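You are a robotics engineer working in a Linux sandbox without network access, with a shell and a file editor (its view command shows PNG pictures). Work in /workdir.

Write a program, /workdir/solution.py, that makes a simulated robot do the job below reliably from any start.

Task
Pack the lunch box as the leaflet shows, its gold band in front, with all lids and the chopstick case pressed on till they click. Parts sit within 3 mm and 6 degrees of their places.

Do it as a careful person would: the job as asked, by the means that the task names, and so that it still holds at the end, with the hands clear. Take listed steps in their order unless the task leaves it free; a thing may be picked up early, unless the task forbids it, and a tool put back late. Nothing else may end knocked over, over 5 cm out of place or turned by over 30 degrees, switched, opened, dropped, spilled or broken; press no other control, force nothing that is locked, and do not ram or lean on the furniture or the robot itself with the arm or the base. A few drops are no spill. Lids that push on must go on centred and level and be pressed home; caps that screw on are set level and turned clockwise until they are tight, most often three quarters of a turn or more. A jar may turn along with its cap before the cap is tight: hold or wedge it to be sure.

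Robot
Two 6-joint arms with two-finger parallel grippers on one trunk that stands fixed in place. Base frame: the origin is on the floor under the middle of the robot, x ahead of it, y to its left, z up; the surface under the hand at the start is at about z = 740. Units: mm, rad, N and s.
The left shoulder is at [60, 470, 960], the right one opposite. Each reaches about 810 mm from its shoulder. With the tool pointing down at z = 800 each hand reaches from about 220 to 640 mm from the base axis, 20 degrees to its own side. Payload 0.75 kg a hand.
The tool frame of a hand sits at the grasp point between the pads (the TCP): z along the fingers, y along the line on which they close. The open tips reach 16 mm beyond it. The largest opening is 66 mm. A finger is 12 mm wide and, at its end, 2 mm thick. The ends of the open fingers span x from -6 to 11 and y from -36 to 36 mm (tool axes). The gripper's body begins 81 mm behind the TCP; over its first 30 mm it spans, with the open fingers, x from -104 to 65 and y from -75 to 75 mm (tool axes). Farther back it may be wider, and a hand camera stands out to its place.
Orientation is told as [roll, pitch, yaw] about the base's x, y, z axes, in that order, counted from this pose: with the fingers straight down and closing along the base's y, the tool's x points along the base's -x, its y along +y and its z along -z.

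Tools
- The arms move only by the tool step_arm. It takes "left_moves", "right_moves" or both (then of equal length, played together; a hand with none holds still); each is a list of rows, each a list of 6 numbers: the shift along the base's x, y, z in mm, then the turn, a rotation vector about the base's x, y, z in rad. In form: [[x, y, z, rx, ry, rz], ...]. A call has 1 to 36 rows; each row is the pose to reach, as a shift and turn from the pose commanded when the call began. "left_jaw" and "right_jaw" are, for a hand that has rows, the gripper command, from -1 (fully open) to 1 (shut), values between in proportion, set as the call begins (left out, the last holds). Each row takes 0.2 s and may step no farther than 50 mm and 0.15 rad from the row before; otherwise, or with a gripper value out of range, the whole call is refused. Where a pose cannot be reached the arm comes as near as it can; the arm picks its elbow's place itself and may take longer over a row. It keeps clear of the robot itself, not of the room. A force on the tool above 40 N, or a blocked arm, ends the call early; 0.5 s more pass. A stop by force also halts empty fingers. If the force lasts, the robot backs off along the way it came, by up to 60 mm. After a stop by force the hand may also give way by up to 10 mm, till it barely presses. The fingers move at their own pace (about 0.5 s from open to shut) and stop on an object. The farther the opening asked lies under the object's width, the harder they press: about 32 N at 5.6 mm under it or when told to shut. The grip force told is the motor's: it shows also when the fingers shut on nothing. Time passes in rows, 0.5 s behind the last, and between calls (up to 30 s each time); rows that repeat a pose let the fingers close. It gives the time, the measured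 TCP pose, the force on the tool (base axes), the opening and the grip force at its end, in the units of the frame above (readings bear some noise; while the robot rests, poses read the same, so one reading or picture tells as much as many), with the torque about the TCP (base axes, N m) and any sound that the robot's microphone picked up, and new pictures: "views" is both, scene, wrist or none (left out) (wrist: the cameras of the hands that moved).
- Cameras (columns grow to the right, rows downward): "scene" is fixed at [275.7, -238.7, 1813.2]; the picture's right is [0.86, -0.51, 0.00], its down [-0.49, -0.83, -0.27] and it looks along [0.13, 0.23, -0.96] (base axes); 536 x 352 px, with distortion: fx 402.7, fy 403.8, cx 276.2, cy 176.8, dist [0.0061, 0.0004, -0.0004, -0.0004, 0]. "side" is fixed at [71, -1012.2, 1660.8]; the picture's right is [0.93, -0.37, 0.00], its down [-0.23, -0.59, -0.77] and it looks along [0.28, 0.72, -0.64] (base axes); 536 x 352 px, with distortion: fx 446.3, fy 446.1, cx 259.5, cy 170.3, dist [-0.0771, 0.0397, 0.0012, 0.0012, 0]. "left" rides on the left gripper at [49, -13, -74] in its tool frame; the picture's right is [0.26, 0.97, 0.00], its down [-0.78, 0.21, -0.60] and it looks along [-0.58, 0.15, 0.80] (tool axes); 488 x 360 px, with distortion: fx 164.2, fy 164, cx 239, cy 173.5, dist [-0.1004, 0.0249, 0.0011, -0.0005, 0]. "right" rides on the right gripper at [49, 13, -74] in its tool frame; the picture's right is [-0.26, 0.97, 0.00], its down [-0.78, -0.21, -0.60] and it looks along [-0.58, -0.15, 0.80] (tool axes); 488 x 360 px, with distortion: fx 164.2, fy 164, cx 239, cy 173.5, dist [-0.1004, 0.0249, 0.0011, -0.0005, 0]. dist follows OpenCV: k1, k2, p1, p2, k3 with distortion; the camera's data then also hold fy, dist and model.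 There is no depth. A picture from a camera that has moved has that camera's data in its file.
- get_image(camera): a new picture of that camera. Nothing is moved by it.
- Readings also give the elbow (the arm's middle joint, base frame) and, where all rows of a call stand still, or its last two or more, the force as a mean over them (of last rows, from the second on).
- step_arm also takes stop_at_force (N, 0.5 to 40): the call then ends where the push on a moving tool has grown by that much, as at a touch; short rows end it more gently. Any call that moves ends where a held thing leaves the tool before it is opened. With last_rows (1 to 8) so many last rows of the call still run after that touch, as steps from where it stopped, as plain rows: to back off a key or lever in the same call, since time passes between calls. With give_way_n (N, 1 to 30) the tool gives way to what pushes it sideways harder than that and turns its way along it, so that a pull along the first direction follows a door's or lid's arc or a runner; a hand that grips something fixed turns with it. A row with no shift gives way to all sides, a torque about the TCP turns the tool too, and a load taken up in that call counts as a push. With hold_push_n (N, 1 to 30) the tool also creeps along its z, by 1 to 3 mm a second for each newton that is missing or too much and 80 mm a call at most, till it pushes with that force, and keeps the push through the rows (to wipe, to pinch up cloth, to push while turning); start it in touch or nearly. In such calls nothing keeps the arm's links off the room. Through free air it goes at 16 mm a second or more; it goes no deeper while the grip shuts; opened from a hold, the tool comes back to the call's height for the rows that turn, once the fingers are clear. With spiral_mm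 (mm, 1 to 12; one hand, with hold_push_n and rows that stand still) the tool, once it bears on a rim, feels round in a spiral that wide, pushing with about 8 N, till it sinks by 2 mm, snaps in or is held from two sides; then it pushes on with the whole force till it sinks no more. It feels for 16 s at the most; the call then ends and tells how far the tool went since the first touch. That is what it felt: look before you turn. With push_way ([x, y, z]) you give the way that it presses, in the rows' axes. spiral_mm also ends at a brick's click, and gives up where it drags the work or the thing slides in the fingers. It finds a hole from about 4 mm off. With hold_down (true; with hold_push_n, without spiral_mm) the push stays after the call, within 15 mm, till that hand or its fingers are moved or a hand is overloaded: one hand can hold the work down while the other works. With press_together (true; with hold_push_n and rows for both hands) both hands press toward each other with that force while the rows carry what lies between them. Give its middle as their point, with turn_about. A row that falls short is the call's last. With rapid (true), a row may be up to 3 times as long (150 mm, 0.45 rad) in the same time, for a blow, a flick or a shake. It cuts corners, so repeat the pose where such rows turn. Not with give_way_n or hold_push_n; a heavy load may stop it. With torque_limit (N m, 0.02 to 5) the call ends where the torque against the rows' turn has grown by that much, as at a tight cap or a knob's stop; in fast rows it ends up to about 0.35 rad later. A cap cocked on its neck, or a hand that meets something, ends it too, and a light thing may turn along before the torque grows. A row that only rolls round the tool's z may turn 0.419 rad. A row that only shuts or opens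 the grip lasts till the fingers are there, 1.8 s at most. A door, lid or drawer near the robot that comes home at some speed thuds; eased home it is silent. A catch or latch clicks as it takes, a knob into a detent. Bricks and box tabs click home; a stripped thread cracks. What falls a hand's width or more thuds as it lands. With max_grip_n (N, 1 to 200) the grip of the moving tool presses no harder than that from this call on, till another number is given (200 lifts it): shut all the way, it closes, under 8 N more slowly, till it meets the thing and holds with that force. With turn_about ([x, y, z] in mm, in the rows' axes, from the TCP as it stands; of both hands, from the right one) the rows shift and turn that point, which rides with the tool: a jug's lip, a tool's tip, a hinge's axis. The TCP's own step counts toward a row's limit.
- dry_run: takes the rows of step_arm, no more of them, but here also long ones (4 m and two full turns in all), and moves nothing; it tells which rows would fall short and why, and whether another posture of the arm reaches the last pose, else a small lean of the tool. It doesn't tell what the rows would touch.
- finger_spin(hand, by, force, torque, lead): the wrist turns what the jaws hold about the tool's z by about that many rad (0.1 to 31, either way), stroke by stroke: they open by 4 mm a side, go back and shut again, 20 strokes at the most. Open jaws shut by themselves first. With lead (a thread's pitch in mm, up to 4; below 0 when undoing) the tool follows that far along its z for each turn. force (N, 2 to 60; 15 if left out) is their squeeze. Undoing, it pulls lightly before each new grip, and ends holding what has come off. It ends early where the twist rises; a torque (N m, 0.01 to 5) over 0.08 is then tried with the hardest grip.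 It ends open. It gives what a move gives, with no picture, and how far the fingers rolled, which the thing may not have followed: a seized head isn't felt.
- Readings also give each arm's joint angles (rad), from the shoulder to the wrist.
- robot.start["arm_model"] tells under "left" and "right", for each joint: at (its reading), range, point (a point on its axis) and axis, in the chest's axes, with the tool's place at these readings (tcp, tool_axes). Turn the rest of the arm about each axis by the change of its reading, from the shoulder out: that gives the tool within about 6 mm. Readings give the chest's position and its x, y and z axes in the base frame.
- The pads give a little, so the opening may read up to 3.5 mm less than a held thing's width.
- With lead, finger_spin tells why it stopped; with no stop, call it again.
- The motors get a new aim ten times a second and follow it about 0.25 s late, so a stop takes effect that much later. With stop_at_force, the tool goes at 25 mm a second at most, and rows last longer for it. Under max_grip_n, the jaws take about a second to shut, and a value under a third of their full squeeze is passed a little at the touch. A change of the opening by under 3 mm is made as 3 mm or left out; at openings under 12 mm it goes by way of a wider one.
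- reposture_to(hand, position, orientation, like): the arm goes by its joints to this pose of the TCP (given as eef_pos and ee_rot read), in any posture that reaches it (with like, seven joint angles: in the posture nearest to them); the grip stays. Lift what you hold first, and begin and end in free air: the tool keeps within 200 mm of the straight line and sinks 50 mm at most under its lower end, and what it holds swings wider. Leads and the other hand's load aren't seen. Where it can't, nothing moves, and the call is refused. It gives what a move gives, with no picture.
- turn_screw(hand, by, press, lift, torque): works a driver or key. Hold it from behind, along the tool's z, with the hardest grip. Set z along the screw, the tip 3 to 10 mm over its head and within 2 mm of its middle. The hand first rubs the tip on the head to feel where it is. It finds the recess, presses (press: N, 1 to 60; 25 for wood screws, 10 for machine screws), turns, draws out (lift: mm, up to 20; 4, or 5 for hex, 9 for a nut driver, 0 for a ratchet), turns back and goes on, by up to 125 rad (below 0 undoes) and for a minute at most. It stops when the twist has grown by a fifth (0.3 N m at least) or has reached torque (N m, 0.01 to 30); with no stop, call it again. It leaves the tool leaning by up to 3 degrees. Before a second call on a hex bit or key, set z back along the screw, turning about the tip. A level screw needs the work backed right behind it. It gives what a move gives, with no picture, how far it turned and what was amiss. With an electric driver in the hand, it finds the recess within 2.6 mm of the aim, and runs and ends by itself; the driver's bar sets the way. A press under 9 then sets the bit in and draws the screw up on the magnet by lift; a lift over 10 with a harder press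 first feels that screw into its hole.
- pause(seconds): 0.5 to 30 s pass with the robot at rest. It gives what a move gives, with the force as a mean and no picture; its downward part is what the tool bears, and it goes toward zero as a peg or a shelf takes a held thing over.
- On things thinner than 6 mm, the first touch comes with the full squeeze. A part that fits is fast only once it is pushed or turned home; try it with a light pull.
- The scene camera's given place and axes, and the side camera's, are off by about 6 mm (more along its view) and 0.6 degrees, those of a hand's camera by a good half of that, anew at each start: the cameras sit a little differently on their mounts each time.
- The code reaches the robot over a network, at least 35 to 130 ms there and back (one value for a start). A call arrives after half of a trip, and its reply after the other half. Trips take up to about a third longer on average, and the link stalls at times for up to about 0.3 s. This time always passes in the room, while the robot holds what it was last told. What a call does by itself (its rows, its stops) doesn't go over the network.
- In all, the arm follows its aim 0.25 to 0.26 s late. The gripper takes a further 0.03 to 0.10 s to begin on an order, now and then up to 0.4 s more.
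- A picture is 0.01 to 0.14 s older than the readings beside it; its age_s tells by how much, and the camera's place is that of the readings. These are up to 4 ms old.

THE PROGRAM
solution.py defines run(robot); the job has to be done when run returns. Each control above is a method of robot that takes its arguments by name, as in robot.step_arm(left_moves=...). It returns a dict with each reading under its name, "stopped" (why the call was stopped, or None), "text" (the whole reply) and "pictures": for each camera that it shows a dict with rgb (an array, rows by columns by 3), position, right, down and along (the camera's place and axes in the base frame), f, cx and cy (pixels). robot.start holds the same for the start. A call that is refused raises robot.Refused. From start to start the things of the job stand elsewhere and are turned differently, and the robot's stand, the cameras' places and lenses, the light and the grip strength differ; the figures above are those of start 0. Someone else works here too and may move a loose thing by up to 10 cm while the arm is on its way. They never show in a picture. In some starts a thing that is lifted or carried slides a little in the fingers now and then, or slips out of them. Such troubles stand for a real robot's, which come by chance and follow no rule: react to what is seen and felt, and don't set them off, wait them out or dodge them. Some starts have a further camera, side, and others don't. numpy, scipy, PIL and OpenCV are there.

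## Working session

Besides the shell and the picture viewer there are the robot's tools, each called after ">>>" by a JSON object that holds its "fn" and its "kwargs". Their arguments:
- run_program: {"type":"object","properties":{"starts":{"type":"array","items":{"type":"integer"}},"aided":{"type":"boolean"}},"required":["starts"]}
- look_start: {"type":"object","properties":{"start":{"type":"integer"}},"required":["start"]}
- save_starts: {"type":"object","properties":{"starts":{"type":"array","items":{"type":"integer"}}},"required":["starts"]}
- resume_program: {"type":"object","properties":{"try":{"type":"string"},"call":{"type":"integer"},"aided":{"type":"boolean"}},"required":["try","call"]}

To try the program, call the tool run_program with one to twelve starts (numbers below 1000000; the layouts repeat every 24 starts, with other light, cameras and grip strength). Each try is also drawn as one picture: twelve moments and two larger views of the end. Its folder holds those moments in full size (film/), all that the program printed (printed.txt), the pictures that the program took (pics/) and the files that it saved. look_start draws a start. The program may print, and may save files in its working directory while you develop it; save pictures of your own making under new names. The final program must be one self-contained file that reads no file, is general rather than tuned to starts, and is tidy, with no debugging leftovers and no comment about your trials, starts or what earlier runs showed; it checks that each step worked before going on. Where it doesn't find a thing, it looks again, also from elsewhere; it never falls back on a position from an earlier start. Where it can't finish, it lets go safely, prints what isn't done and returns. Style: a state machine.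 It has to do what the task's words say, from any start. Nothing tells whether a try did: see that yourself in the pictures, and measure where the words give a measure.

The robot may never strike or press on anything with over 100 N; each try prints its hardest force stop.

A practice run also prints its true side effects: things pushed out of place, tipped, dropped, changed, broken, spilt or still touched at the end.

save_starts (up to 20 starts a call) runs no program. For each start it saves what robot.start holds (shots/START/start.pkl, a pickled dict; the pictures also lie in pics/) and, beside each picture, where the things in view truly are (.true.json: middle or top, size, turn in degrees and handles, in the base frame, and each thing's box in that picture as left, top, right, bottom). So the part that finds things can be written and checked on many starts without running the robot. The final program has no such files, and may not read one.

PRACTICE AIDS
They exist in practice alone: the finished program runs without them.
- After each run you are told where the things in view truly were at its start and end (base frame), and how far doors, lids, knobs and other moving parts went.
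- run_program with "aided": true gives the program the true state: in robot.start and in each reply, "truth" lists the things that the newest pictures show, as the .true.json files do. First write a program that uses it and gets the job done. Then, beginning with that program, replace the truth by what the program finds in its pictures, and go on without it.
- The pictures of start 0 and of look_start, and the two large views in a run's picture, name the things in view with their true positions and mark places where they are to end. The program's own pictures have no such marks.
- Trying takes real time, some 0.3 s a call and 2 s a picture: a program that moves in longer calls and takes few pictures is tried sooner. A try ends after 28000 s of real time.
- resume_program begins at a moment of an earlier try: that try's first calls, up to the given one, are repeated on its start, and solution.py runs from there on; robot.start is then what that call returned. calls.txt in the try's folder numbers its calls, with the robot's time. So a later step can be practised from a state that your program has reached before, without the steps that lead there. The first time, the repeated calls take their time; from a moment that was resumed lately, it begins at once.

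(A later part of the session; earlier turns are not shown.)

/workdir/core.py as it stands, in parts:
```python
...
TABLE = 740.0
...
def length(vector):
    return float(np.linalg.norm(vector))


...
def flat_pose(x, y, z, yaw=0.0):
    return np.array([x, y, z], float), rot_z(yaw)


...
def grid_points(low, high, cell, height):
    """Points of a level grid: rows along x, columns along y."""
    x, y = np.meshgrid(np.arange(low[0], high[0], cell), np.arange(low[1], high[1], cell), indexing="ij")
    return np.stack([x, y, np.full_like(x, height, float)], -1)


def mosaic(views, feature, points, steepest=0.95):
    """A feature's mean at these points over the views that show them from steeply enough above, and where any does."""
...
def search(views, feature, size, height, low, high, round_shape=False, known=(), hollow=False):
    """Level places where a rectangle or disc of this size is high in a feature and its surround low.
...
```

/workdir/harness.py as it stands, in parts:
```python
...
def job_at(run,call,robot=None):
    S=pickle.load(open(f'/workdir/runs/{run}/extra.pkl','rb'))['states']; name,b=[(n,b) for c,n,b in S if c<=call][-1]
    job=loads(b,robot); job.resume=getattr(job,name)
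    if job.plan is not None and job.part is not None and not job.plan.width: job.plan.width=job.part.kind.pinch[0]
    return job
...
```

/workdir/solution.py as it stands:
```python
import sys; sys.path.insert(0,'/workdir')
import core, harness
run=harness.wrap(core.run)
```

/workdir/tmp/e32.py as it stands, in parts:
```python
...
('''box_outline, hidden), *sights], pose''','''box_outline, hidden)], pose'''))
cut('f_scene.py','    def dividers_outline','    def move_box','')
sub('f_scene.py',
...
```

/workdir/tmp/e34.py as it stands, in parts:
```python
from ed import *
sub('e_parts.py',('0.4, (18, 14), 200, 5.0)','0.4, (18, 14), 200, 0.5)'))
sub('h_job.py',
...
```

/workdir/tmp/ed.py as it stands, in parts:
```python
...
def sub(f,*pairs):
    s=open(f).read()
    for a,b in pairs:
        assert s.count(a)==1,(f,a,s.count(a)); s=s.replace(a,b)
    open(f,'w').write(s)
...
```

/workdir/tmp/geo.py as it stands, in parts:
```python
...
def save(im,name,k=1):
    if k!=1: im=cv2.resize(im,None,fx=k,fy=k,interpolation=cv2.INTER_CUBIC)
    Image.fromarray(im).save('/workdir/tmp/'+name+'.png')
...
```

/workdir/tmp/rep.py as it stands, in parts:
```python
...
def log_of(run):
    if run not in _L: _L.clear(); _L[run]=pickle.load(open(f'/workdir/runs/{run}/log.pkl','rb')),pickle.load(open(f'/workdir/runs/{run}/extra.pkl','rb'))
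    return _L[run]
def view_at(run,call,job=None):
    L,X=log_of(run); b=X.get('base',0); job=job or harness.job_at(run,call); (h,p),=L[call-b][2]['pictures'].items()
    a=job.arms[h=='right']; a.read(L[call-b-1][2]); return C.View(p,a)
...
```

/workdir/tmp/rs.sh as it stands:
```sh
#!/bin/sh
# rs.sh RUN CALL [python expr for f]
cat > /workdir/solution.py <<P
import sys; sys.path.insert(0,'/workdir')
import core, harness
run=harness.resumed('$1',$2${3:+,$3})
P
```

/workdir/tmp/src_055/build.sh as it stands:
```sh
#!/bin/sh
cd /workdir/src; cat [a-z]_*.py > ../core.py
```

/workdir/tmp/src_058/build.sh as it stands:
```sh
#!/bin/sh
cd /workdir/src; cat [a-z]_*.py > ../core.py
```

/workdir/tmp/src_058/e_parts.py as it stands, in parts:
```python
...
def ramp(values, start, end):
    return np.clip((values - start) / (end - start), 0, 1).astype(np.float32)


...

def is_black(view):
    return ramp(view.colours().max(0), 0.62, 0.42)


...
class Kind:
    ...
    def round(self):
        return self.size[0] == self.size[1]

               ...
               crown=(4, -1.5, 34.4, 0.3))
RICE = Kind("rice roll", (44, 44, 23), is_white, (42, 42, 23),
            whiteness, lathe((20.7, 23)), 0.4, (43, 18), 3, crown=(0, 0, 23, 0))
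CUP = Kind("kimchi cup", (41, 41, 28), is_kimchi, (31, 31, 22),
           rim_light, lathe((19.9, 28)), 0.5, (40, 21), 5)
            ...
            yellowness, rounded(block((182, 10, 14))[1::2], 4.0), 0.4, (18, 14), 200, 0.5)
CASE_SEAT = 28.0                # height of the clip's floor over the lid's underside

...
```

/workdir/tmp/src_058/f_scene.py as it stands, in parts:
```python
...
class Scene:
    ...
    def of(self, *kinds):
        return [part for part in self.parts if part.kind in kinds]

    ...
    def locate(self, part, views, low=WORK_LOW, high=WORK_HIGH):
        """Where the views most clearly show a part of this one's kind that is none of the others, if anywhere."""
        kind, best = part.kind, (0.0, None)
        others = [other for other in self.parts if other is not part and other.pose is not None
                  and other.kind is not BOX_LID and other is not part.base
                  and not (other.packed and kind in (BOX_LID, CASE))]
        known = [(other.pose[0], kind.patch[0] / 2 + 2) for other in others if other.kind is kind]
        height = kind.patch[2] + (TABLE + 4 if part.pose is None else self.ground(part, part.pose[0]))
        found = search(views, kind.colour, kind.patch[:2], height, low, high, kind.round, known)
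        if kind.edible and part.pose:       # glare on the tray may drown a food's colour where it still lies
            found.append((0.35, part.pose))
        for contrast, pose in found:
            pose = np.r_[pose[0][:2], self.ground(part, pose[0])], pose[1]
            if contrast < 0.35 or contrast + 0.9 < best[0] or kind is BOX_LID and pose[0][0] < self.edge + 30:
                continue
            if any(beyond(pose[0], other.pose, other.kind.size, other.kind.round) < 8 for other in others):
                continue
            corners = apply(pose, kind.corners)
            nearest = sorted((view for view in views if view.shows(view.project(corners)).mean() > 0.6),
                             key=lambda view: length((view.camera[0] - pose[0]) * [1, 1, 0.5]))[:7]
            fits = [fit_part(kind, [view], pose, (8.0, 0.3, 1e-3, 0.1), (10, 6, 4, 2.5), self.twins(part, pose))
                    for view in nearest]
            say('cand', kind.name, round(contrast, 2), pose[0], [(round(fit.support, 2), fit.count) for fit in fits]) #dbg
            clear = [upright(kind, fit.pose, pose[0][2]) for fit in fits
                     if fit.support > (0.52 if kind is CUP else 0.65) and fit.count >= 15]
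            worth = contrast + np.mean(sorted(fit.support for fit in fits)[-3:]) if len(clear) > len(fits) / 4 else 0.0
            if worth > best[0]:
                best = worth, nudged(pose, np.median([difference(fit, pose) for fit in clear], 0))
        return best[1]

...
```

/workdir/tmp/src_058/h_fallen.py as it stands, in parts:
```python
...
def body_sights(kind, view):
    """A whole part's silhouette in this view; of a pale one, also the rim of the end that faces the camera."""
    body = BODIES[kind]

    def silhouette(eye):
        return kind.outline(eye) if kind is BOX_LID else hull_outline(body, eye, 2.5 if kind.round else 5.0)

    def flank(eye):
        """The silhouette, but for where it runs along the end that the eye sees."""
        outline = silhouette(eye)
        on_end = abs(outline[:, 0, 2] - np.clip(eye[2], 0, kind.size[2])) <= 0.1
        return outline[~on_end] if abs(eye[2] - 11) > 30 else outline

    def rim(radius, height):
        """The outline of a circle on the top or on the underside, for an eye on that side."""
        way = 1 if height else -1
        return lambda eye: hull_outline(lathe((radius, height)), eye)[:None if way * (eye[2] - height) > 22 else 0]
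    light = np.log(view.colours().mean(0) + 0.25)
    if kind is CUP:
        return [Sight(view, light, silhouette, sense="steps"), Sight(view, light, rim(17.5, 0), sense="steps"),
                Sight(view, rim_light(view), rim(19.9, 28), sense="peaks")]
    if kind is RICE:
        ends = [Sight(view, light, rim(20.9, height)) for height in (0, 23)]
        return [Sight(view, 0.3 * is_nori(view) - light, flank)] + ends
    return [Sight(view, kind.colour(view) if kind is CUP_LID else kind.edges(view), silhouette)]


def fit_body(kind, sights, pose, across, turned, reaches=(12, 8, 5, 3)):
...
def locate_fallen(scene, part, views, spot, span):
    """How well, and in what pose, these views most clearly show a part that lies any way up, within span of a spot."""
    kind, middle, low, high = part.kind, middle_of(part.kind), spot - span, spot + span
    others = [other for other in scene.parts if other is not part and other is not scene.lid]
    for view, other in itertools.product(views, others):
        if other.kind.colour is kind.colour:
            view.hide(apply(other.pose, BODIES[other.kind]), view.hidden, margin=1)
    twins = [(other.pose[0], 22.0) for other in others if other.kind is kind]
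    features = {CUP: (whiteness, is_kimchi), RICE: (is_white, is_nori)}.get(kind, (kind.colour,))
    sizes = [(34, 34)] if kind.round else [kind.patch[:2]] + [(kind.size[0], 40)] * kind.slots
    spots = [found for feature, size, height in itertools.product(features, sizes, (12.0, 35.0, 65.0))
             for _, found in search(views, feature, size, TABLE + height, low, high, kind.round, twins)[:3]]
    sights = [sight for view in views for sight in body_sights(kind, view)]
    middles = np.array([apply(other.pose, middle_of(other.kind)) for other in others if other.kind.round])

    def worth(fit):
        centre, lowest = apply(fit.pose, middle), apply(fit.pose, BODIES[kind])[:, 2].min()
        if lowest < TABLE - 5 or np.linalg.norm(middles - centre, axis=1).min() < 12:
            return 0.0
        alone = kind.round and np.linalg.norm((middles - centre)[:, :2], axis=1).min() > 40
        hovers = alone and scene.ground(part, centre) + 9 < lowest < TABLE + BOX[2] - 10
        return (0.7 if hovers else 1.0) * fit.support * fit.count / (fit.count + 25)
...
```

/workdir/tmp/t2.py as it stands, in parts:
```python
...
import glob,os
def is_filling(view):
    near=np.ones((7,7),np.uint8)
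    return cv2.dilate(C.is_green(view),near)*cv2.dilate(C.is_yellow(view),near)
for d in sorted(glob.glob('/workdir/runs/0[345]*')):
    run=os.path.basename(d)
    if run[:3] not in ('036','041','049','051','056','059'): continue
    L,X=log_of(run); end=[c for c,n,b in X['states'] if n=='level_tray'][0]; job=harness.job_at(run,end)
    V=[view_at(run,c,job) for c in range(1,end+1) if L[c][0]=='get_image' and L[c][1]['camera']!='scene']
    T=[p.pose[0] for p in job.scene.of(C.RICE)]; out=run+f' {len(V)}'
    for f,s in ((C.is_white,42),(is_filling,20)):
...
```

```bash
cd /workdir; cat src/b_arm.py; tail -40 runs/059_start313/dbg.txt
```

```text
# ---------------------------------------------------------------- the arms

UPPER_ARM = np.array([59.5, 0.0, 300.0])
FOREARM, HAND = 300.0, 200.0
ELBOW_OFFSET = np.arctan2(UPPER_ARM[0], UPPER_ARM[2])
MOST_REACH = 596.0                                  # shoulder to wrist, short of a straight elbow
JOINT_LOW = np.array([-2.9, -1.0, 0.3, -2.9, 0.25, -2.95])
JOINT_HIGH = np.array([2.9, 1.205, 2.6, 2.9, 2.15, 2.95])
OPEN = 66.0
MOST_PUSH = 30.0
TIP = np.array([2.5, 0.0, 16.0])                    # middle between the fingertips, tool axes
HAND_BODY = np.array(list(itertools.product((-104.0, 65.0), (-96.0, 96.0), (-81.0, -150.0))))
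TRUNK_FRONT, TRUNK_TOP = 145.0, 980.0
SWING = np.array([0.014, 0.05, 0.04, 0.025, 0.03, 0.025])       # more than friction holds each joint back


def forward(shoulder, q):
    swing = rot_z(q[0])
    fore = swing @ rot_y(q[1] + q[2])
    tool = fore @ rot_z(q[3]) @ rot_y(q[4]) @ rot_z(q[5])
    return shoulder + swing @ rot_y(q[1]) @ UPPER_ARM + FOREARM * fore[:, 2] + HAND * tool[:, 2], tool


def backward(shoulder, pose):
    """Joint angles (elbow up) for a tool pose."""
    wrist = pose[0] - HAND * pose[1][:, 2] - shoulder
    upper = length(UPPER_ARM)
    bend = np.arccos(np.clip((wrist @ wrist - upper ** 2 - FOREARM ** 2) / (2 * upper * FOREARM), -1, 1))
    swing = np.arctan2(wrist[1], wrist[0])
    lift = (np.arctan2(np.hypot(wrist[0], wrist[1]), wrist[2]) - ELBOW_OFFSET
            - np.arctan2(FOREARM * np.sin(bend), upper + FOREARM * np.cos(bend)))
    m = (rot_z(swing) @ rot_y(lift + bend + ELBOW_OFFSET)).T @ pose[1]
    return np.array([swing, lift, bend + ELBOW_OFFSET, np.arctan2(m[1, 2], m[0, 2]),
                     np.arccos(np.clip(m[2, 2], -1, 1)), np.arctan2(m[2, 1], -m[2, 0])])


class Arm:
    """One arm, moved by true poses: it makes up for its encoders' offsets and for its joints' friction."""

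    def __init__(self, robot, side):
        self.robot, self.side = robot, side
        self.sign = 1 if side == "left" else -1
        self.shoulder = np.array([60.0, 470.0 * self.sign, 960.0])
        self.base = self.shoulder, np.eye(3)        # where the shoulder truly is
        self.offset = np.zeros(6)                   # true joint angles less the read ones
        self.way = np.ones(6)                       # the way that each joint last moved
        self.trim = np.zeros((2, 6))                # learnt lag of each joint, going back and going forth
        self.doubt = np.diag([4.0, 0.006, 0.006]) ** 2      # about the shoulder's height and tilts
        self.tint = np.ones(3)                      # its camera's colour cast
        self.shut = self.clicked = False
        self.read(robot.start)
        self.aim = self.q                           # the readings that the joints were last led to
        self.command = forward(self.shoulder, self.q)
        picture = robot.start["pictures"][side]
        self.mount = compose(inverse(self.command), camera_pose(picture))

    def read(self, reply):
        self.reply = reply
        tool = Rotation.from_euler("xyz", reply[self.side + "_ee_rot"]).as_matrix() @ np.diag([-1.0, 1.0, -1.0])
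        self.q = backward(self.shoulder, (np.array(reply[self.side + "_eef_pos"], float), tool))
        self.width = reply[self.side + "_gripper_width"]
        self.push = reply[self.side + "_force"][2]
        self.clicked |= any(sound in str(reply.get("heard")) for sound in ("snap", "click"))

    @property
    def pose(self):
        return self.pose_at(self.q)

    def pose_at(self, q):
        """Where the tool truly is at these readings."""
        return compose(self.base, forward(0.0, q + self.offset))

    def joints(self, pose):
        """The readings at which the tool truly has this pose."""
        return backward(0.0, compose(inverse(self.base), pose)) - self.offset

    def margin(self, pose, twist=1.5):
        """How well a pose lies within reach, the forearm twisted no further, in about mm; below zero it does not."""
        room = MOST_REACH - length(pose[0] - HAND * pose[1][:, 2] - self.base[0])
        q = self.joints(pose)
        body = apply(forward(self.shoulder, q), HAND_BODY)
        trunk = np.maximum(body[:, 0] - TRUNK_FRONT, body[:, 2] - TRUNK_TOP).min()
        return min(room, trunk, 400 * min((q - JOINT_LOW).min(), (JOINT_HIGH - q).min(), twist - abs(q[3])))

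    def jacobian(self, q, point):
        """Step of a point that rides with the tool, and the tool's turn, for each radian of each joint."""
        def at(angles):
            return compose(self.pose_at(angles), (point, np.eye(3)))
        return np.array([difference(at(q + 1e-4 * e), at(q)) for e in np.eye(6)]).T / 1e-4

    def lag(self, q, way):
        """How far the command has to lead joints that move this way."""
        pose = forward(self.shoulder, q)
        radius = length((pose[0] - HAND * pose[1][:, 2] - self.shoulder)[:2])
        back = np.array([-0.003, -radius * 7e-5, -0.011, -0.0015, -0.0025, -0.0025])
        forth = np.array([0.003, -0.003, -0.002, 0.0015, 0.0025, 0.0025])
        return np.where(way > 0, forth + self.trim[1], back + self.trim[0])

    def send(self, commands, **options):
        """Play commanded joint angles, one row each, split up where a row would be too long."""
        poses, last = [], self.command
        for q in commands:
            pose = forward(self.shoulder, q)
            step = difference(pose, last)
            parts = int(max(length(step[:3]) / 48, length(step[3:]) / 0.14)) + 1
            poses += [nudged(last, step * (i + 1) / parts) for i in range(parts)]
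            last = pose
        while poses:
            count = len(poses) if len(poses) <= 36 else 18
            batch, poses = poses[:count], poses[count:]
            rows = [difference(pose, self.command).tolist() for pose in batch]
            self.command = batch[-1]
            reply = self.robot.step_arm(**{self.side + "_moves": rows}, **options)
            self.read(reply)
            if reply["stopped"]:
                self.command, self.aim = forward(self.shoulder, self.q), self.q
                raise Stopped(reply["stopped"])
            if any("out of reach" in key for key in reply):
                self.restart()

    def restart(self):
        """Make the commanded pose known again, where the arm stands."""
        self.way, self.aim = np.ones(6), self.q
        self.command = forward(self.shoulder, self.q + self.lag(self.q, self.way))
        angles = Rotation.from_matrix(self.command[1] @ np.diag([-1.0, 1.0, -1.0])).as_euler("xyz")
        posture = list(self.reply[self.side + "_joint angles"])
        with contextlib.suppress(self.robot.Refused):
            self.read(self.robot.reposture_to(hand=self.side, position=self.command[0].tolist(),
                                              orientation=angles.tolist(), like=posture))

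    def follow(self, goals):
        """Lead the joints through these readings, and rest at the last."""
        command, last = backward(self.shoulder, self.command), self.aim
        commands = []
        for q in goals:
            onward = (q - last) * self.way
            moving = (onward > 0) | (onward < -0.004)
            self.way = np.where(onward < -0.004, -self.way, self.way)
            command = np.where(moving, q + self.lag(q, self.way), command)
            last = np.where(moving, q, last)
            commands.append(command)
        self.aim = last
        self.send(commands + commands[-1:])

    def line(self, start, end, pace):
        """Readings along a straight line, pace mm a row; the wrist's roll goes the way that its joint allows."""
        a, b = self.joints(start), self.joints(end)
        roll = b[5] - a[5]
        step = difference((end[0], end[1] @ rot_z(-roll)), start)
        rows = int(max(length(step[:3]), 280 * length(step[3:]), 200 * abs(roll)) / pace) + 1
        path = []
        for share in np.arange(1, rows + 1) / rows:
            position, tool = nudged(start, step * share)
            path.append(self.joints((position, tool @ rot_z(roll * share))))
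        return path

    def move(self, *poses, pace=30.0):
        """Go through these poses on straight lines, and ease into the last."""
        stops = (self.pose_at(self.aim),) + poses
        path = [self.aim] + [q for a, b in zip(stops, poses) for q in self.line(a, b, pace)]
        self.follow(path[1:-1] + [path[-1] + share * (path[-2] - path[-1]) for share in (0.4, 0.1, 0.0)])

    def swing(self, pose):
        """Go to a pose joint by joint, however far the wrist has to bend for it."""
        start, step = self.aim, self.joints(pose) - self.aim
        rows = int(abs(step).max() / 0.07) + 4
        self.follow([start + step * (1 - np.cos(np.pi * row / rows)) / 2 for row in range(1, rows + 1)])

    def reach(self, pose, point):
        """Go straight to a pose nearby, wherever the fingers point, and make up for falling short."""
        self.move(pose, pace=10)
        self.follow([self.aim + self.joints(pose) - self.q] * 2)
        self.nudge(pose, point, within=0.8, tries=4, axes=pose[1])

    def settle(self, pose, point=TIP, within=0.8, tries=4):
        """Come to a pose with each joint moving as it will on the way down, till a point of the tool is in place."""
        goal = self.joints(pose)
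        down = self.joints(raised(pose, -40)) - goal
        for _ in range(tries):
            self.way, self.aim = np.where(abs(down) > 0.004, np.sign(down), 1.0), goal
            self.send([goal + self.lag(goal, self.way) - share * self.way * SWING
                       for share in (1.0, 0.7, 0.45, 0.3, 0.2, 0.1, 0.0, 0.0)])
            self.trim[(self.way > 0).astype(int), range(6)] += 0.6 * np.clip(goal - self.q, -0.01, 0.01)
            error = apply(self.pose, point) - apply(pose, point)
            if length(error[:2]) < within and abs(error[2]) < 2 * within:
                break

    def wrist_step(self, point, shift, axes=np.eye(3)):
        """The step of the wrist's joints that shifts a point of the tool along x and y and turns it about z."""
        slope = np.kron(np.eye(2), axes.T) @ self.jacobian(self.q, point)
        return np.r_[0, 0, 0, np.linalg.solve(slope[[0, 1, 5], 3:], shift)]

    def nudge(self, pose, point, within=0.6, tries=6, lever=30.0, axes=np.eye(3)):
        """Bring the tool into place across the z of these axes with the wrist alone, whose friction is least.

        What counts is a point of the tool, and what lies as far from it as lever.
        """
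        for attempt in range(tries + 1):
            shift = apply(pose, point) - apply(self.pose, point)
            error = np.r_[shift @ axes[:, :2], difference(pose, self.pose)[3:] @ axes[:, 2]]
            say('  nudge', error * [1, 1, 100], round(apply(self.pose, point)[2] - apply(pose, point)[2], 1), self.push) #dbg
            step = self.wrist_step(point, error, axes)
            self.aim = np.r_[self.aim[:3], (self.q + step)[3:]]
            if max(length(error[:2]), lever * abs(error[2])) < within or attempt == tries:
                break
            self.send([backward(self.shoulder, self.command) + step * min(0.7, 0.015 / abs(step[:5]).max())] * 2)

    def rock_down(self, depth, point, spot, sway):
        """Go down by depth while the wrist sways a point of the tool to and fro over a spot, by this vector."""
        start, step, middle = self.pose_at(self.aim), self.wrist_step(point, np.r_[sway[:2], 0]), 0.0
        for cycle in range(4):
            self.follow([self.joints(raised(start, -depth * (cycle + share) / 4))
                         + step * (middle + np.sin(2 * np.pi * share)) for share in np.arange(1, 9) / 8])
            say('  rock', round((spot - apply(self.pose, point)) @ sway / 3, 1), round(middle * 3, 1), self.push) #dbg
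            middle += np.clip(0.7 * (spot - apply(self.pose, point)) @ sway / (sway @ sway), -0.7, 0.7)

    def sink(self, depth, force, step=1.5, steady=None, way=-UP):
        """Go down this way, by depth at most, till the push has grown by force or something clicks.

        Once the tool is held up, each joint is led on by its share of a straight push, so that nothing is dragged.
        steady is a point of the tool and a spot; the wrist then steers to keep the one over the other.
        """
        start, free, clicked = self.pose_at(self.aim), self.push, self.clicked
        slope = way @ self.jacobian(self.aim, TIP)[:3]
        lead, steer = 0.0, np.zeros(6)
        while self.clicked == clicked and self.push < min(max(free, 1.5) + force, MOST_PUSH) and lead < depth + force:
            sunk = (self.pose[0] - start[0]) @ way
            if sunk > depth - step / 2:
                break
            lead += step if self.push < 20 else 1.0
            sunk = min(lead, sunk + step)
            if steady is not None:
                steer += 0.5 * self.wrist_step(steady[0], (steady[1] - apply(self.pose, steady[0])) * [1, 1, 0])
                steer = steer.clip(-0.02, 0.02)
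            push = (lead - sunk) * slope / (slope @ slope)
            self.follow([self.joints((start[0] + sunk * way, start[1])) + push + steer])
            say('  sink', round(lead, 1), self.pose[0] - start[0], self.reply[self.side + '_force'], self.width) #dbg
            free = min(free, self.push)

    def level(self, point, gap):
        """Raise and tilt the shoulder's model, given that at this point the fingertips truly lie lower by gap."""
        lever = point - self.base[0]
        slope = np.array([1.0, lever[1], -lever[0]])
        gain = self.doubt @ slope / (slope @ self.doubt @ slope + 0.2)
        self.doubt = self.doubt - np.outer(gain, slope @ self.doubt)
        self.base = nudged(self.base, np.r_[0, 0, -gain * gap, 0])

    def grip(self, width, force=200.0, rows=3):
        """Set the opening, or shut with width 0, and wait for the fingers."""
        jaw = float(np.clip(1 - width / 33.0, -1, 1))
        self.shut = width == 0
        self.send([backward(self.shoulder, self.command)] * rows, max_grip_n=force, **{self.side + "_jaw": jaw})

    def look(self):
        """A picture from this hand, at rest."""
        self.read(self.robot.pause(seconds=0.5))
        return View(self.robot.get_image(camera=self.side)["pictures"][self.side], self)


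[949 1753s]   skin rice roll [-6.1 -7.1 15.3 -0.  -0. ] 0.29
[949 1753s]   skin rice roll [ 5.  -3.3 -5.8 -0.   0. ] 0.23
[949 1753s]   skin rice roll [10.7  7.9 85.4 -0.   0. ] 0.35
[949 1753s]   skin rice roll [ 5.1 -3.3 -5.7 -0.   0. ] 0.21
[949 1753s]   skin rice roll [10.9  7.8 86.5 -0.   0. ] 0.35
[949 1753s] fallen? 0.23 (array([ 485.6, -121.4,  763.1]), array([-0., -0., -1.]))
[967 1790s]   level 0.2 0.2
[967 1790s]   skin rice roll [  0.8   7.6 -16.6  -0.    0. ] 0.28
[967 1790s]   skin rice roll [ 0.8  7.4 71.3 -0.   0. ] 0.34
[967 1790s]   skin rice roll [  0.7   7.6 -16.5   0.    0. ] 0.29
[967 1790s]   skin rice roll [ 0.7  7.3 71.2 -0.   0. ] 0.36
[967 1790s]   skin rice roll [  0.8   7.5 -16.6  -0.    0. ] 0.28
[967 1790s]   skin rice roll [ 0.8  7.4 71.3  0.   0. ] 0.34
[967 1790s]   skin rice roll [  0.7   7.6 -16.5   0.    0. ] 0.29
[967 1790s]   skin rice roll [ 0.7  7.3 71.2  0.   0. ] 0.36
[967 1790s]   skin rice roll [-7.8 -6.1 71.  -0.   0. ] 0.32
[967 1790s]   skin rice roll [ -6.5  -6.1 -19.8  -0.   -0. ] 0.23
[967 1790s]   skin rice roll [-7.7 -6.  70.8 -0.   0. ] 0.33
[967 1790s]   skin rice roll [ -6.5  -6.2 -19.9   0.   -0. ] 0.23
[967 1790s]   skin rice roll [-5.5  4.4  1.5 -0.   0. ] 0.24
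[967 1790s]   skin rice roll [ 8.8 -8.5 -0.1 -0.   0.1] 0.12
[967 1790s]   skin rice roll [-5.6  4.4  1.3 -0.   0. ] 0.24
[967 1790s]   skin rice roll [-4.4 11.4 78.1 -0.   0. ] 0.33
[967 1790s] fallen? 0.2 (array([ 466.8, -312.6,  763. ]), array([ 0., -0., -1.]))
[985 1826s]   level 0.0 0.25
[985 1826s]   skin rice roll [ 8.3 -5.5 17.7  0.   0. ] 0.3
[985 1826s]   skin rice roll [ 5.9  4.2 18.9 -0.   0. ] 0.38
[985 1826s]   skin rice roll [ 8.5 -5.2 19.  -0.   0. ] 0.3
[985 1826s]   skin rice roll [ 6.   4.3 18.9 -0.   0. ] 0.37
[985 1826s]   skin rice roll [ 2.3 -8.1 68.8 -0.  -0. ] 0.35
[985 1826s]   skin rice roll [  1.7  -8.5 -20.8   0.   -0. ] 0.37
[985 1826s]   skin rice roll [ 2.3 -8.1 68.   0.  -0. ] 0.34
[985 1826s]   skin rice roll [  2.   -8.2 -21.6  -0.    0. ] 0.36
[985 1826s]   skin rice roll [ -7.1   0.4 128.2  -0.    0. ] 0.26
[985 1826s]   skin rice roll [-5.3 -9.7 -5.8  0.   0. ] 0.22
[985 1826s]   skin rice roll [ -7.2   0.5 128.2  -0.    0. ] 0.27
[985 1826s]   skin rice roll [ -2.3  -5.2 133.7  -0.    0. ] 0.27
[985 1826s] fallen? 0.25 (array([ 583.8, -420.5,  769.1]), array([ 0.4,  0.9, -0.3]))
[985 1826s] FAILED the rice roll is not found again
[985 1826s] STATE finish rice roll
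```

```bash
cd /workdir; cat > tmp/e1.py <<'EOF'
from ed import *
sub('e_parts.py',
('''def is_black(view):''','''def is_filling(view):
    """A spot of colour with white all round it.  The white of rice alone does not stand out from a glaring tray."""
    colours, reach = view.colours(), int(16 * view.focal[0] / (view.camera[0][2] - TABLE - 25))
    disc = cv2.getStructuringElement(cv2.MORPH_ELLIPSE, (2 * reach + 1, 2 * reach + 1))
    white = cv2.morphologyEx(ramp(colours.min(0), 0.55, 0.9), cv2.MORPH_CLOSE, disc)
    return white * ramp(colours[:2].max(0) - colours[2], 0.15, 0.45)


def is_black(view):'''),
('''(44, 44, 23), is_white, (42, 42, 23),''','''(44, 44, 23), is_filling, (20, 20, 23),'''))
sub('f_scene.py',
('''        if kind.edible and part.pose:       # glare on the tray may drown a food's colour where it still lies
            found.append((0.35, part.pose))
        for contrast, pose in found:''','''        for contrast, pose in found:'''))
sub('h_fallen.py',
('''    features = {CUP: (whiteness, is_kimchi), RICE: (is_white, is_nori)}.get(kind, (kind.colour,))
    sizes = [(34, 34)] if kind.round else [kind.patch[:2]] + [(kind.size[0], 40)] * kind.slots
    spots = [found for feature, size, height in itertools.product(features, sizes, (12.0, 35.0, 65.0))
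''','''    features = {CUP: (whiteness, is_kimchi), RICE: (is_white, is_nori)}.get(kind, (kind.colour,))
    sizes = [(34, 34)] if kind.round else [kind.patch[:2]] + [(kind.size[0], 40)] * kind.slots
    cues = list(itertools.product(features, sizes)) + [(kind.colour, kind.patch[:2])] * (kind is RICE)
    spots = [found for (feature, size), height in itertools.product(cues, (12.0, 35.0, 65.0))
'''))
EOF
cd tmp; python e1.py; cd ..; sh src/build.sh; cat > tmp/t4.py <<'EOF'
from rep import *
import glob,os
res=[];bad=0
for d in sorted(glob.glob('/workdir/runs/0[345]*'))[::1]:
    run=os.path.basename(d)
    if run[:3] not in ('036','051','056','059'): continue
    L,X=log_of(run); end=[c for c,n,b in X['states'] if n=='level_tray'][0]; job=harness.job_at(run,end)
    V=[view_at(run,c,job) for c in range(1,end+1) if L[c][0]=='get_image' and L[c][1]['camera']!='scene']
    T=[p.pose[0] for p in job.scene.of(C.RICE)]
    c=C.search(V,C.is_filling,(20,20),767,C.WORK_LOW,C.WORK_HIGH,True)
    true=[max([(k,float(C.length((p[0]-t)[:2]))) for k,p in c if C.length((p[0]-t)[:2])<12]+[(0,0)]) for t in T]
    false=[k for k,p in c if min(C.length((p[0]-t)[:2]) for t in T)>=12]
    for p in job.scene.parts[6:]: p.pose=None
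    job.scene.tray=job.scene.holder=None
    got=[]
    for p in job.scene.of(C.RICE):
        p.pose=job.scene.locate(p,V); got.append(round(min(C.length((p.pose[0]-t)[:2]) for t in T),1) if p.pose else None)
    print(run,np.round(true,2).ravel(),np.round(false[:2],2),got,flush=True)
EOF
cd tmp; time python t4.py
```

```text
036_start100 [0.8 3.5 0.9 2. ] [0.7 0.6] [0.0, 0.3]
036_start101 [0.9 1.3 0.9 2. ] [0.7 0.7] [0.2, 0.0]
036_start102 [0.8 2.7 0.8 1.6] [0.6 0.5] [0.0, 0.3]
036_start103 [0.8 2.  0.8 1.8] [0.6 0.6] [0.0, 0.4]
036_start104 [0.9 1.5 0.8 3.7] [0.7 0.6] [0.0, 0.1]
036_start105 [0.8 2.  0.8 3.3] [0.7 0.6] [0.0, 0.0]
036_start106 [0.9 1.5 0.9 2.7] [0.6 0.6] [0.1, 0.0]
036_start107 [0.8 1.7 0.8 3.5] [0.7 0.6] [0.0, 0.2]
051_start216 [0.8 1.4 0.8 2.8] [0.6 0.6] [0.0, 0.1]
051_start217 [0.8 1.4 0.8 2.5] [0.6 0.6] [0.1, 0.1]
051_start218 [0.9 3.1 0.9 1.7] [0.7 0.5] [0.0, 0.3]
051_start219 [0.8 1.5 0.8 3.8] [0.7 0.6] [0.0, 0.0]
051_start220 [0.7 3.8 0.7 2.3] [0.8 0.7] [0.1, 0.2]
051_start221 [0.8 3.1 0.8 1.1] [0.8 0.8] [0.0, 0.0]
051_start222 [0.8 1.8 0.8 4.2] [0.6 0.5] [0.4, 0.0]
051_start223 [0.9 1.6 0.8 3.6] [0.6 0.6] [0.0, 0.0]
051_start300 [0.8 3.  0.8 2.1] [0.7 0.6] [0.4, 0.2]
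051_start301 [0.8 2.5 0.8 1.7] [0.7 0.5] [0.2, 0.0]
051_start302 [0.8 2.8 0.8 0.8] [0.6 0.6] [0.0, 0.0]
051_start303 [0.8 2.9 0.8 2.5] [0.6 0.5] [0.1, 0.0]
056_start304 [0.  0.  0.5 1.8] [0.9 0.6] [0.1, None]
056_start305 [0.8 3.  0.8 1.1] [0.6 0.6] [0.0, 0.0]
056_start306 [0.7 1.3 0.7 2.7] [0.7 0.6] [0.0, 0.0]
056_start307 [0.8 2.8 0.8 3. ] [0.6 0.6] [0.0, 0.6]
056_start308 [0.8 2.3 0.8 1.4] [0.7 0.7] [0.0, 0.0]
056_start309 [0.8 1.7 0.8 2.5] [0.7 0.7] [0.0, 0.3]
056_start310 [0.8 1.8 0.8 3.2] [0.6 0.5] [0.4, 0.0]
056_start311 [0.8 4.  0.8 1.4] [0.6 0.5] [0.3, 0.0]
059_start312 [0.8 1.  0.8 3.3] [0.5 0.5] [0.0, 0.0]
059_start313 [0.8 1.9 0.8 0.8] [0.6 0.6] [0.1, 0.1]
059_start314 [0.9 2.8 0.9 1. ] [0.7 0.5] [0.0, 0.2]
059_start315 [0.7 1.7 0.6 3.7] [0.7 0.5] [0.0, 0.0]
059_start316 [0.8 0.7 0.8 2.5] [0.7 0.7] [0.1, 0.1]
059_start317 [0.8 2.9 0.8 1.2] [0.7 0.7] [0.0, 0.2]
059_start318 [0.8 2.7 0.8 1.2] [0.6 0.4] [0.1, 0.0]
059_start319 [0.8 1.6 0.8 3.2] [0.6 0.6] [0.0, 0.0]
059_start320 [0.8 1.  0.8 3.2] [0.6 0.6] [0.0, 0.2]
059_start321 [0.8 1.6 0.8 3.7] [0.7 0.5] [0.0, 0.0]
059_start322 [0.7 2.9 0.7 1.4] [0.6 0.6] [0.4, 0.2]
059_start323 [0.8 1.  0.8 3.5] [0.6 0.6] [0.6, 0.0]
real	2m12.502s
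user	2m9.931s
sys	0m2.031s
```

```bash
cd /workdir/tmp; cat > t5.py <<'EOF'
from rep import *
run='056_start304'
L,X=log_of(run); end=[c for c,n,b in X['states'] if n=='level_tray'][0]; job=harness.job_at(run,end)
V=[view_at(run,c,job) for c in range(1,end+1) if L[c][0]=='get_image' and L[c][1]['camera']!='scene']
T=[p.pose[0] for p in job.scene.of(C.RICE)]
print(T,len(V)); 
print([(t['name'],t.get('middle')) for t in L[end][2].get('truth',[]) if 'rice' in t['name']] if 'truth' in L[end][2] else None)
c=C.search(V,C.is_filling,(20,20),767,C.WORK_LOW,C.WORK_HIGH,True)
for k,p in c: print(round(k,2),p[0])
P=C.grid_points(C.WORK_LOW,C.WORK_HIGH,1.5,767)
ims=[C.mosaic(V,lambda v,i=i: v.colours()[i],P)[0] for i in range(3)]
im=np.stack(ims,-1)*170
f=C.mosaic(V,C.is_filling,P)[0]*255
save(np.vstack([im,np.stack([f]*3,-1)]).clip(0,255).astype(np.uint8),'a')
EOF
python t5.py; grep -n "cand rice" ../runs/056_start304/dbg.txt | head
```

```text
[array([358.8,  98.6, 744. ]), array([278.2,  91.9, 744. ])] 27
[('rice roll slice', None), ('rice roll slice', None)]
0.87 [595. -70. 767.]
0.6 [ 340. -337.  767.]
0.55 [ 346. -493.  767.]
0.52 [ 343. -394.  767.]
0.51 [ 343. -427.  767.]
0.47 [280.  92. 767.]
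0.46 [ 343. -460.  767.]
0.44 [ 694. -184.  767.]
8:[89 158s] cand rice roll 0.67 [361.  98. 744.] [(0.63, 32), (0.88, 44), (0.67, 32), (0.96, 46), (0.7, 31), (0.79, 31), (0.68, 25)]
9:[89 158s] cand rice roll 0.63 [274.  92. 744.] [(1.0, 52), (0.89, 42), (0.81, 38), (0.84, 37), (0.98, 45), (0.64, 27)]
```

View /workdir/tmp/a.png

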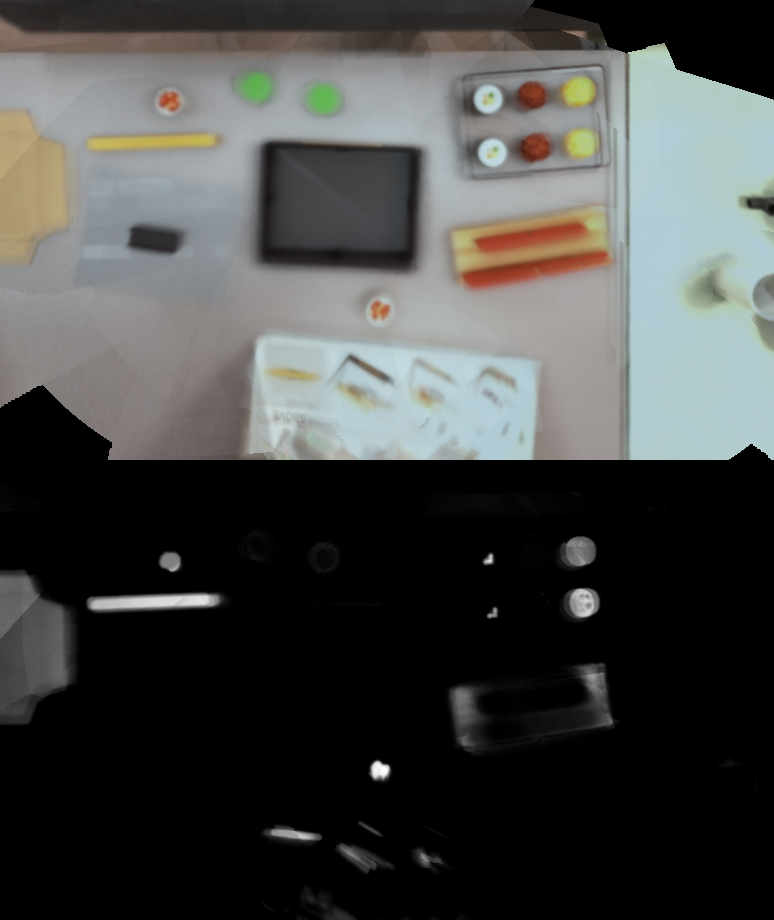

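```bash
cd /workdir; cat > tmp/e1.py <<'EOF'
from ed import *
sub('e_parts.py',
('''(44, 44, 23), is_filling, (20, 20, 23),''','''(44, 44, 23), is_white, (42, 42, 23),'''),
('''    """A spot of colour with white all round it.  The white of rice alone does not stand out from a glaring tray."""
''','''    """A spot of colour with white all round it, which tells a rice roll even from a tray that glares as white."""
'''),
('''CASE_SEAT = 28.0 ''','''FILLING = (20, 20)              # the patch of colour in a rice roll
CASE_SEAT = 28.0 '''))
sub('f_scene.py',
('''        for contrast, pose in found:''','''        if kind is RICE:
            fillings = search(views, is_filling, FILLING, height, low, high, True, known)
            found += [(0.6 * contrast, pose) for contrast, pose in fillings]
        if kind.edible and part.pose:       # glare on the tray may drown a food's colour where it still lies
            found.append((0.35, part.pose))
        for contrast, pose in found:'''))
sub('h_fallen.py',
('''[(kind.colour, kind.patch[:2])] * (kind is RICE)''','''[(is_filling, FILLING)] * (kind is RICE)'''),
('''    sights = [sight for view in views for sight in body_sights(kind, view)]
''','''    spots += [flat_pose(*spot, TABLE + 15)] * kind.round
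    sights = [sight for view in views for sight in body_sights(kind, view)]
'''))
EOF
cd tmp; python e1.py; cd ..; sh src/build.sh; cd tmp; time python t4.py | awk '{print $1,$(NF-1),$NF}' | column -c 160; grep -n "STATE" ../runs/059_start313/dbg.txt | tail -22
```

```text
478:[660 1195s] STATE take chicken bite
484:[668 1209s] STATE shift chicken bite
487:[671 1212s] STATE ease_in chicken bite
493:[678 1222s] STATE inspect chicken bite
501:[683 1229s] STATE next_step chicken bite
502:[683 1229s] STATE approach rice roll
509:[693 1247s] STATE take rice roll
514:[705 1270s] STATE carry rice roll
517:[706 1273s] STATE recover rice roll
519:[713 1288s] STATE search_part rice roll
520:[713 1288s] STATE search_fallen rice roll
533:[750 1352s] STATE pick_up rice roll
546:[769 1406s] STATE carry rice roll
547:[769 1406s] STATE hand_over rice roll
565:[801 1472s] STATE carry rice roll
572:[813 1493s] STATE set_down rice roll
573:[814 1496s] STATE ease_in rice roll
575:[818 1503s] STATE inspect rice roll
578:[820 1504s] STATE next_step rice roll
579:[820 1504s] STATE approach rice roll
580:[820 1504s] STATE search_fallen rice roll
721:[985 1826s] STATE finish rice rollbash: column: command not found

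real	2m56.721s
user	2m54.774s
sys	0m1.816s
```

```bash
cd /workdir/tmp; (python t4.py > t4.out 2>&1 &); cd ..; sh tmp/rs.sh 059_start313 820; cat solution.py | head -30
```

```text
import sys; sys.path.insert(0,'/workdir')
import core, harness
run=harness.resumed('059_start313',820)
```

>>> {"fn": "resume_program", "kwargs": {"try": "059_start313", "call": 820, "aided": true}}

```text
start 313: the program ran to its end; ended at 2333 s after 511 calls; force stops 0; side effects: none; picture: runs/060_start313/film.png
truly, at the start (base frame, mm): lunch box middle [557.0, -67.0, 767.0], turned -85.0 degrees; long divider middle [630.0, 204.0, 767.0], turned -88.0 degrees; short divider middle [582.0, 203.0, 767.0], turned -88.0 degrees; small croquette middle [405.0, 267.0, 757.0], turned -88.0 degrees; small croquette middle [485.0, 269.0, 757.0], turned -88.0 degrees; chicken bite middle [408.0, 198.0, 760.0], turned -88.0 degrees; chicken bite middle [488.0, 200.0, 760.0], turned -88.0 degrees; rice roll slice middle [410.0, 131.0, 755.0], turned -88.0 degrees; rice roll slice middle [490.0, 133.0, 755.0], turned -88.0 degrees; kimchi cup middle [402.0, 34.0, 754.0], turned 53.0 degrees; kimchi cup middle [392.0, -63.0, 754.0], turned 96.0 degrees; cup lid middle [349.0, -150.0, 745.0], turned -177.0 degrees; cup lid middle [405.0, -224.0, 745.0], turned -94.0 degrees; lunch box lid middle [631.0, -357.0, 757.0], turned -68.0 degrees; chopstick case middle [430.0, -382.0, 749.0], turned 71.0 degrees; steel food tray middle [448.0, 200.0, 745.0], turned -88.0 degrees
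truly, at the end (base frame, mm): lunch box middle [455.0, -112.0, 767.0], turned -91.0 degrees; long divider middle [455.0, -112.0, 767.0], turned -91.0 degrees; short divider middle [490.0, -172.0, 796.0], turned 45.0 degrees; small croquette middle [497.0, -31.0, 757.0], turned -91.0 degrees; small croquette middle [498.0, -84.0, 757.0], turned -89.0 degrees; chicken bite middle [496.0, -194.0, 760.0], turned -93.0 degrees; chicken bite middle [497.0, -143.0, 760.0], turned -91.0 degrees; rice roll slice middle [414.0, -29.0, 755.0], turned -91.0 degrees; rice roll slice middle [414.0, -80.0, 755.0], turned -91.0 degrees; kimchi cup middle [412.0, -142.0, 758.0], turned 23.0 degrees; kimchi cup middle [412.0, -192.0, 758.0], turned 126.0 degrees; cup lid middle [610.0, -458.0, 756.0], turned 139.0 degrees; cup lid middle [499.0, -186.0, 769.0], turned -40.0 degrees; lunch box lid middle [631.0, -357.0, 757.0], turned -68.0 degrees; chopstick case middle [430.0, -382.0, 749.0], turned 71.0 degrees; steel food tray middle [448.0, 200.0, 745.0], turned -88.0 degrees
truly, parts that move: pizza box left lid wing turns from 90 (shut) to 0 (open) degrees: 0 at the start, 0 to 0 on the way, 0 at the end; pizza box lid flap turns from 90 (shut) to 0 (open) degrees: 0 at the start, 0 to 0 on the way, 0 at the end
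Giving up: the cup lid is not found again.
Not done: the cup lid is not packed.
Not done: the cup lid is not packed.
Not done: the box lid is not packed.
Not done: the chopstick case is not packed.
```

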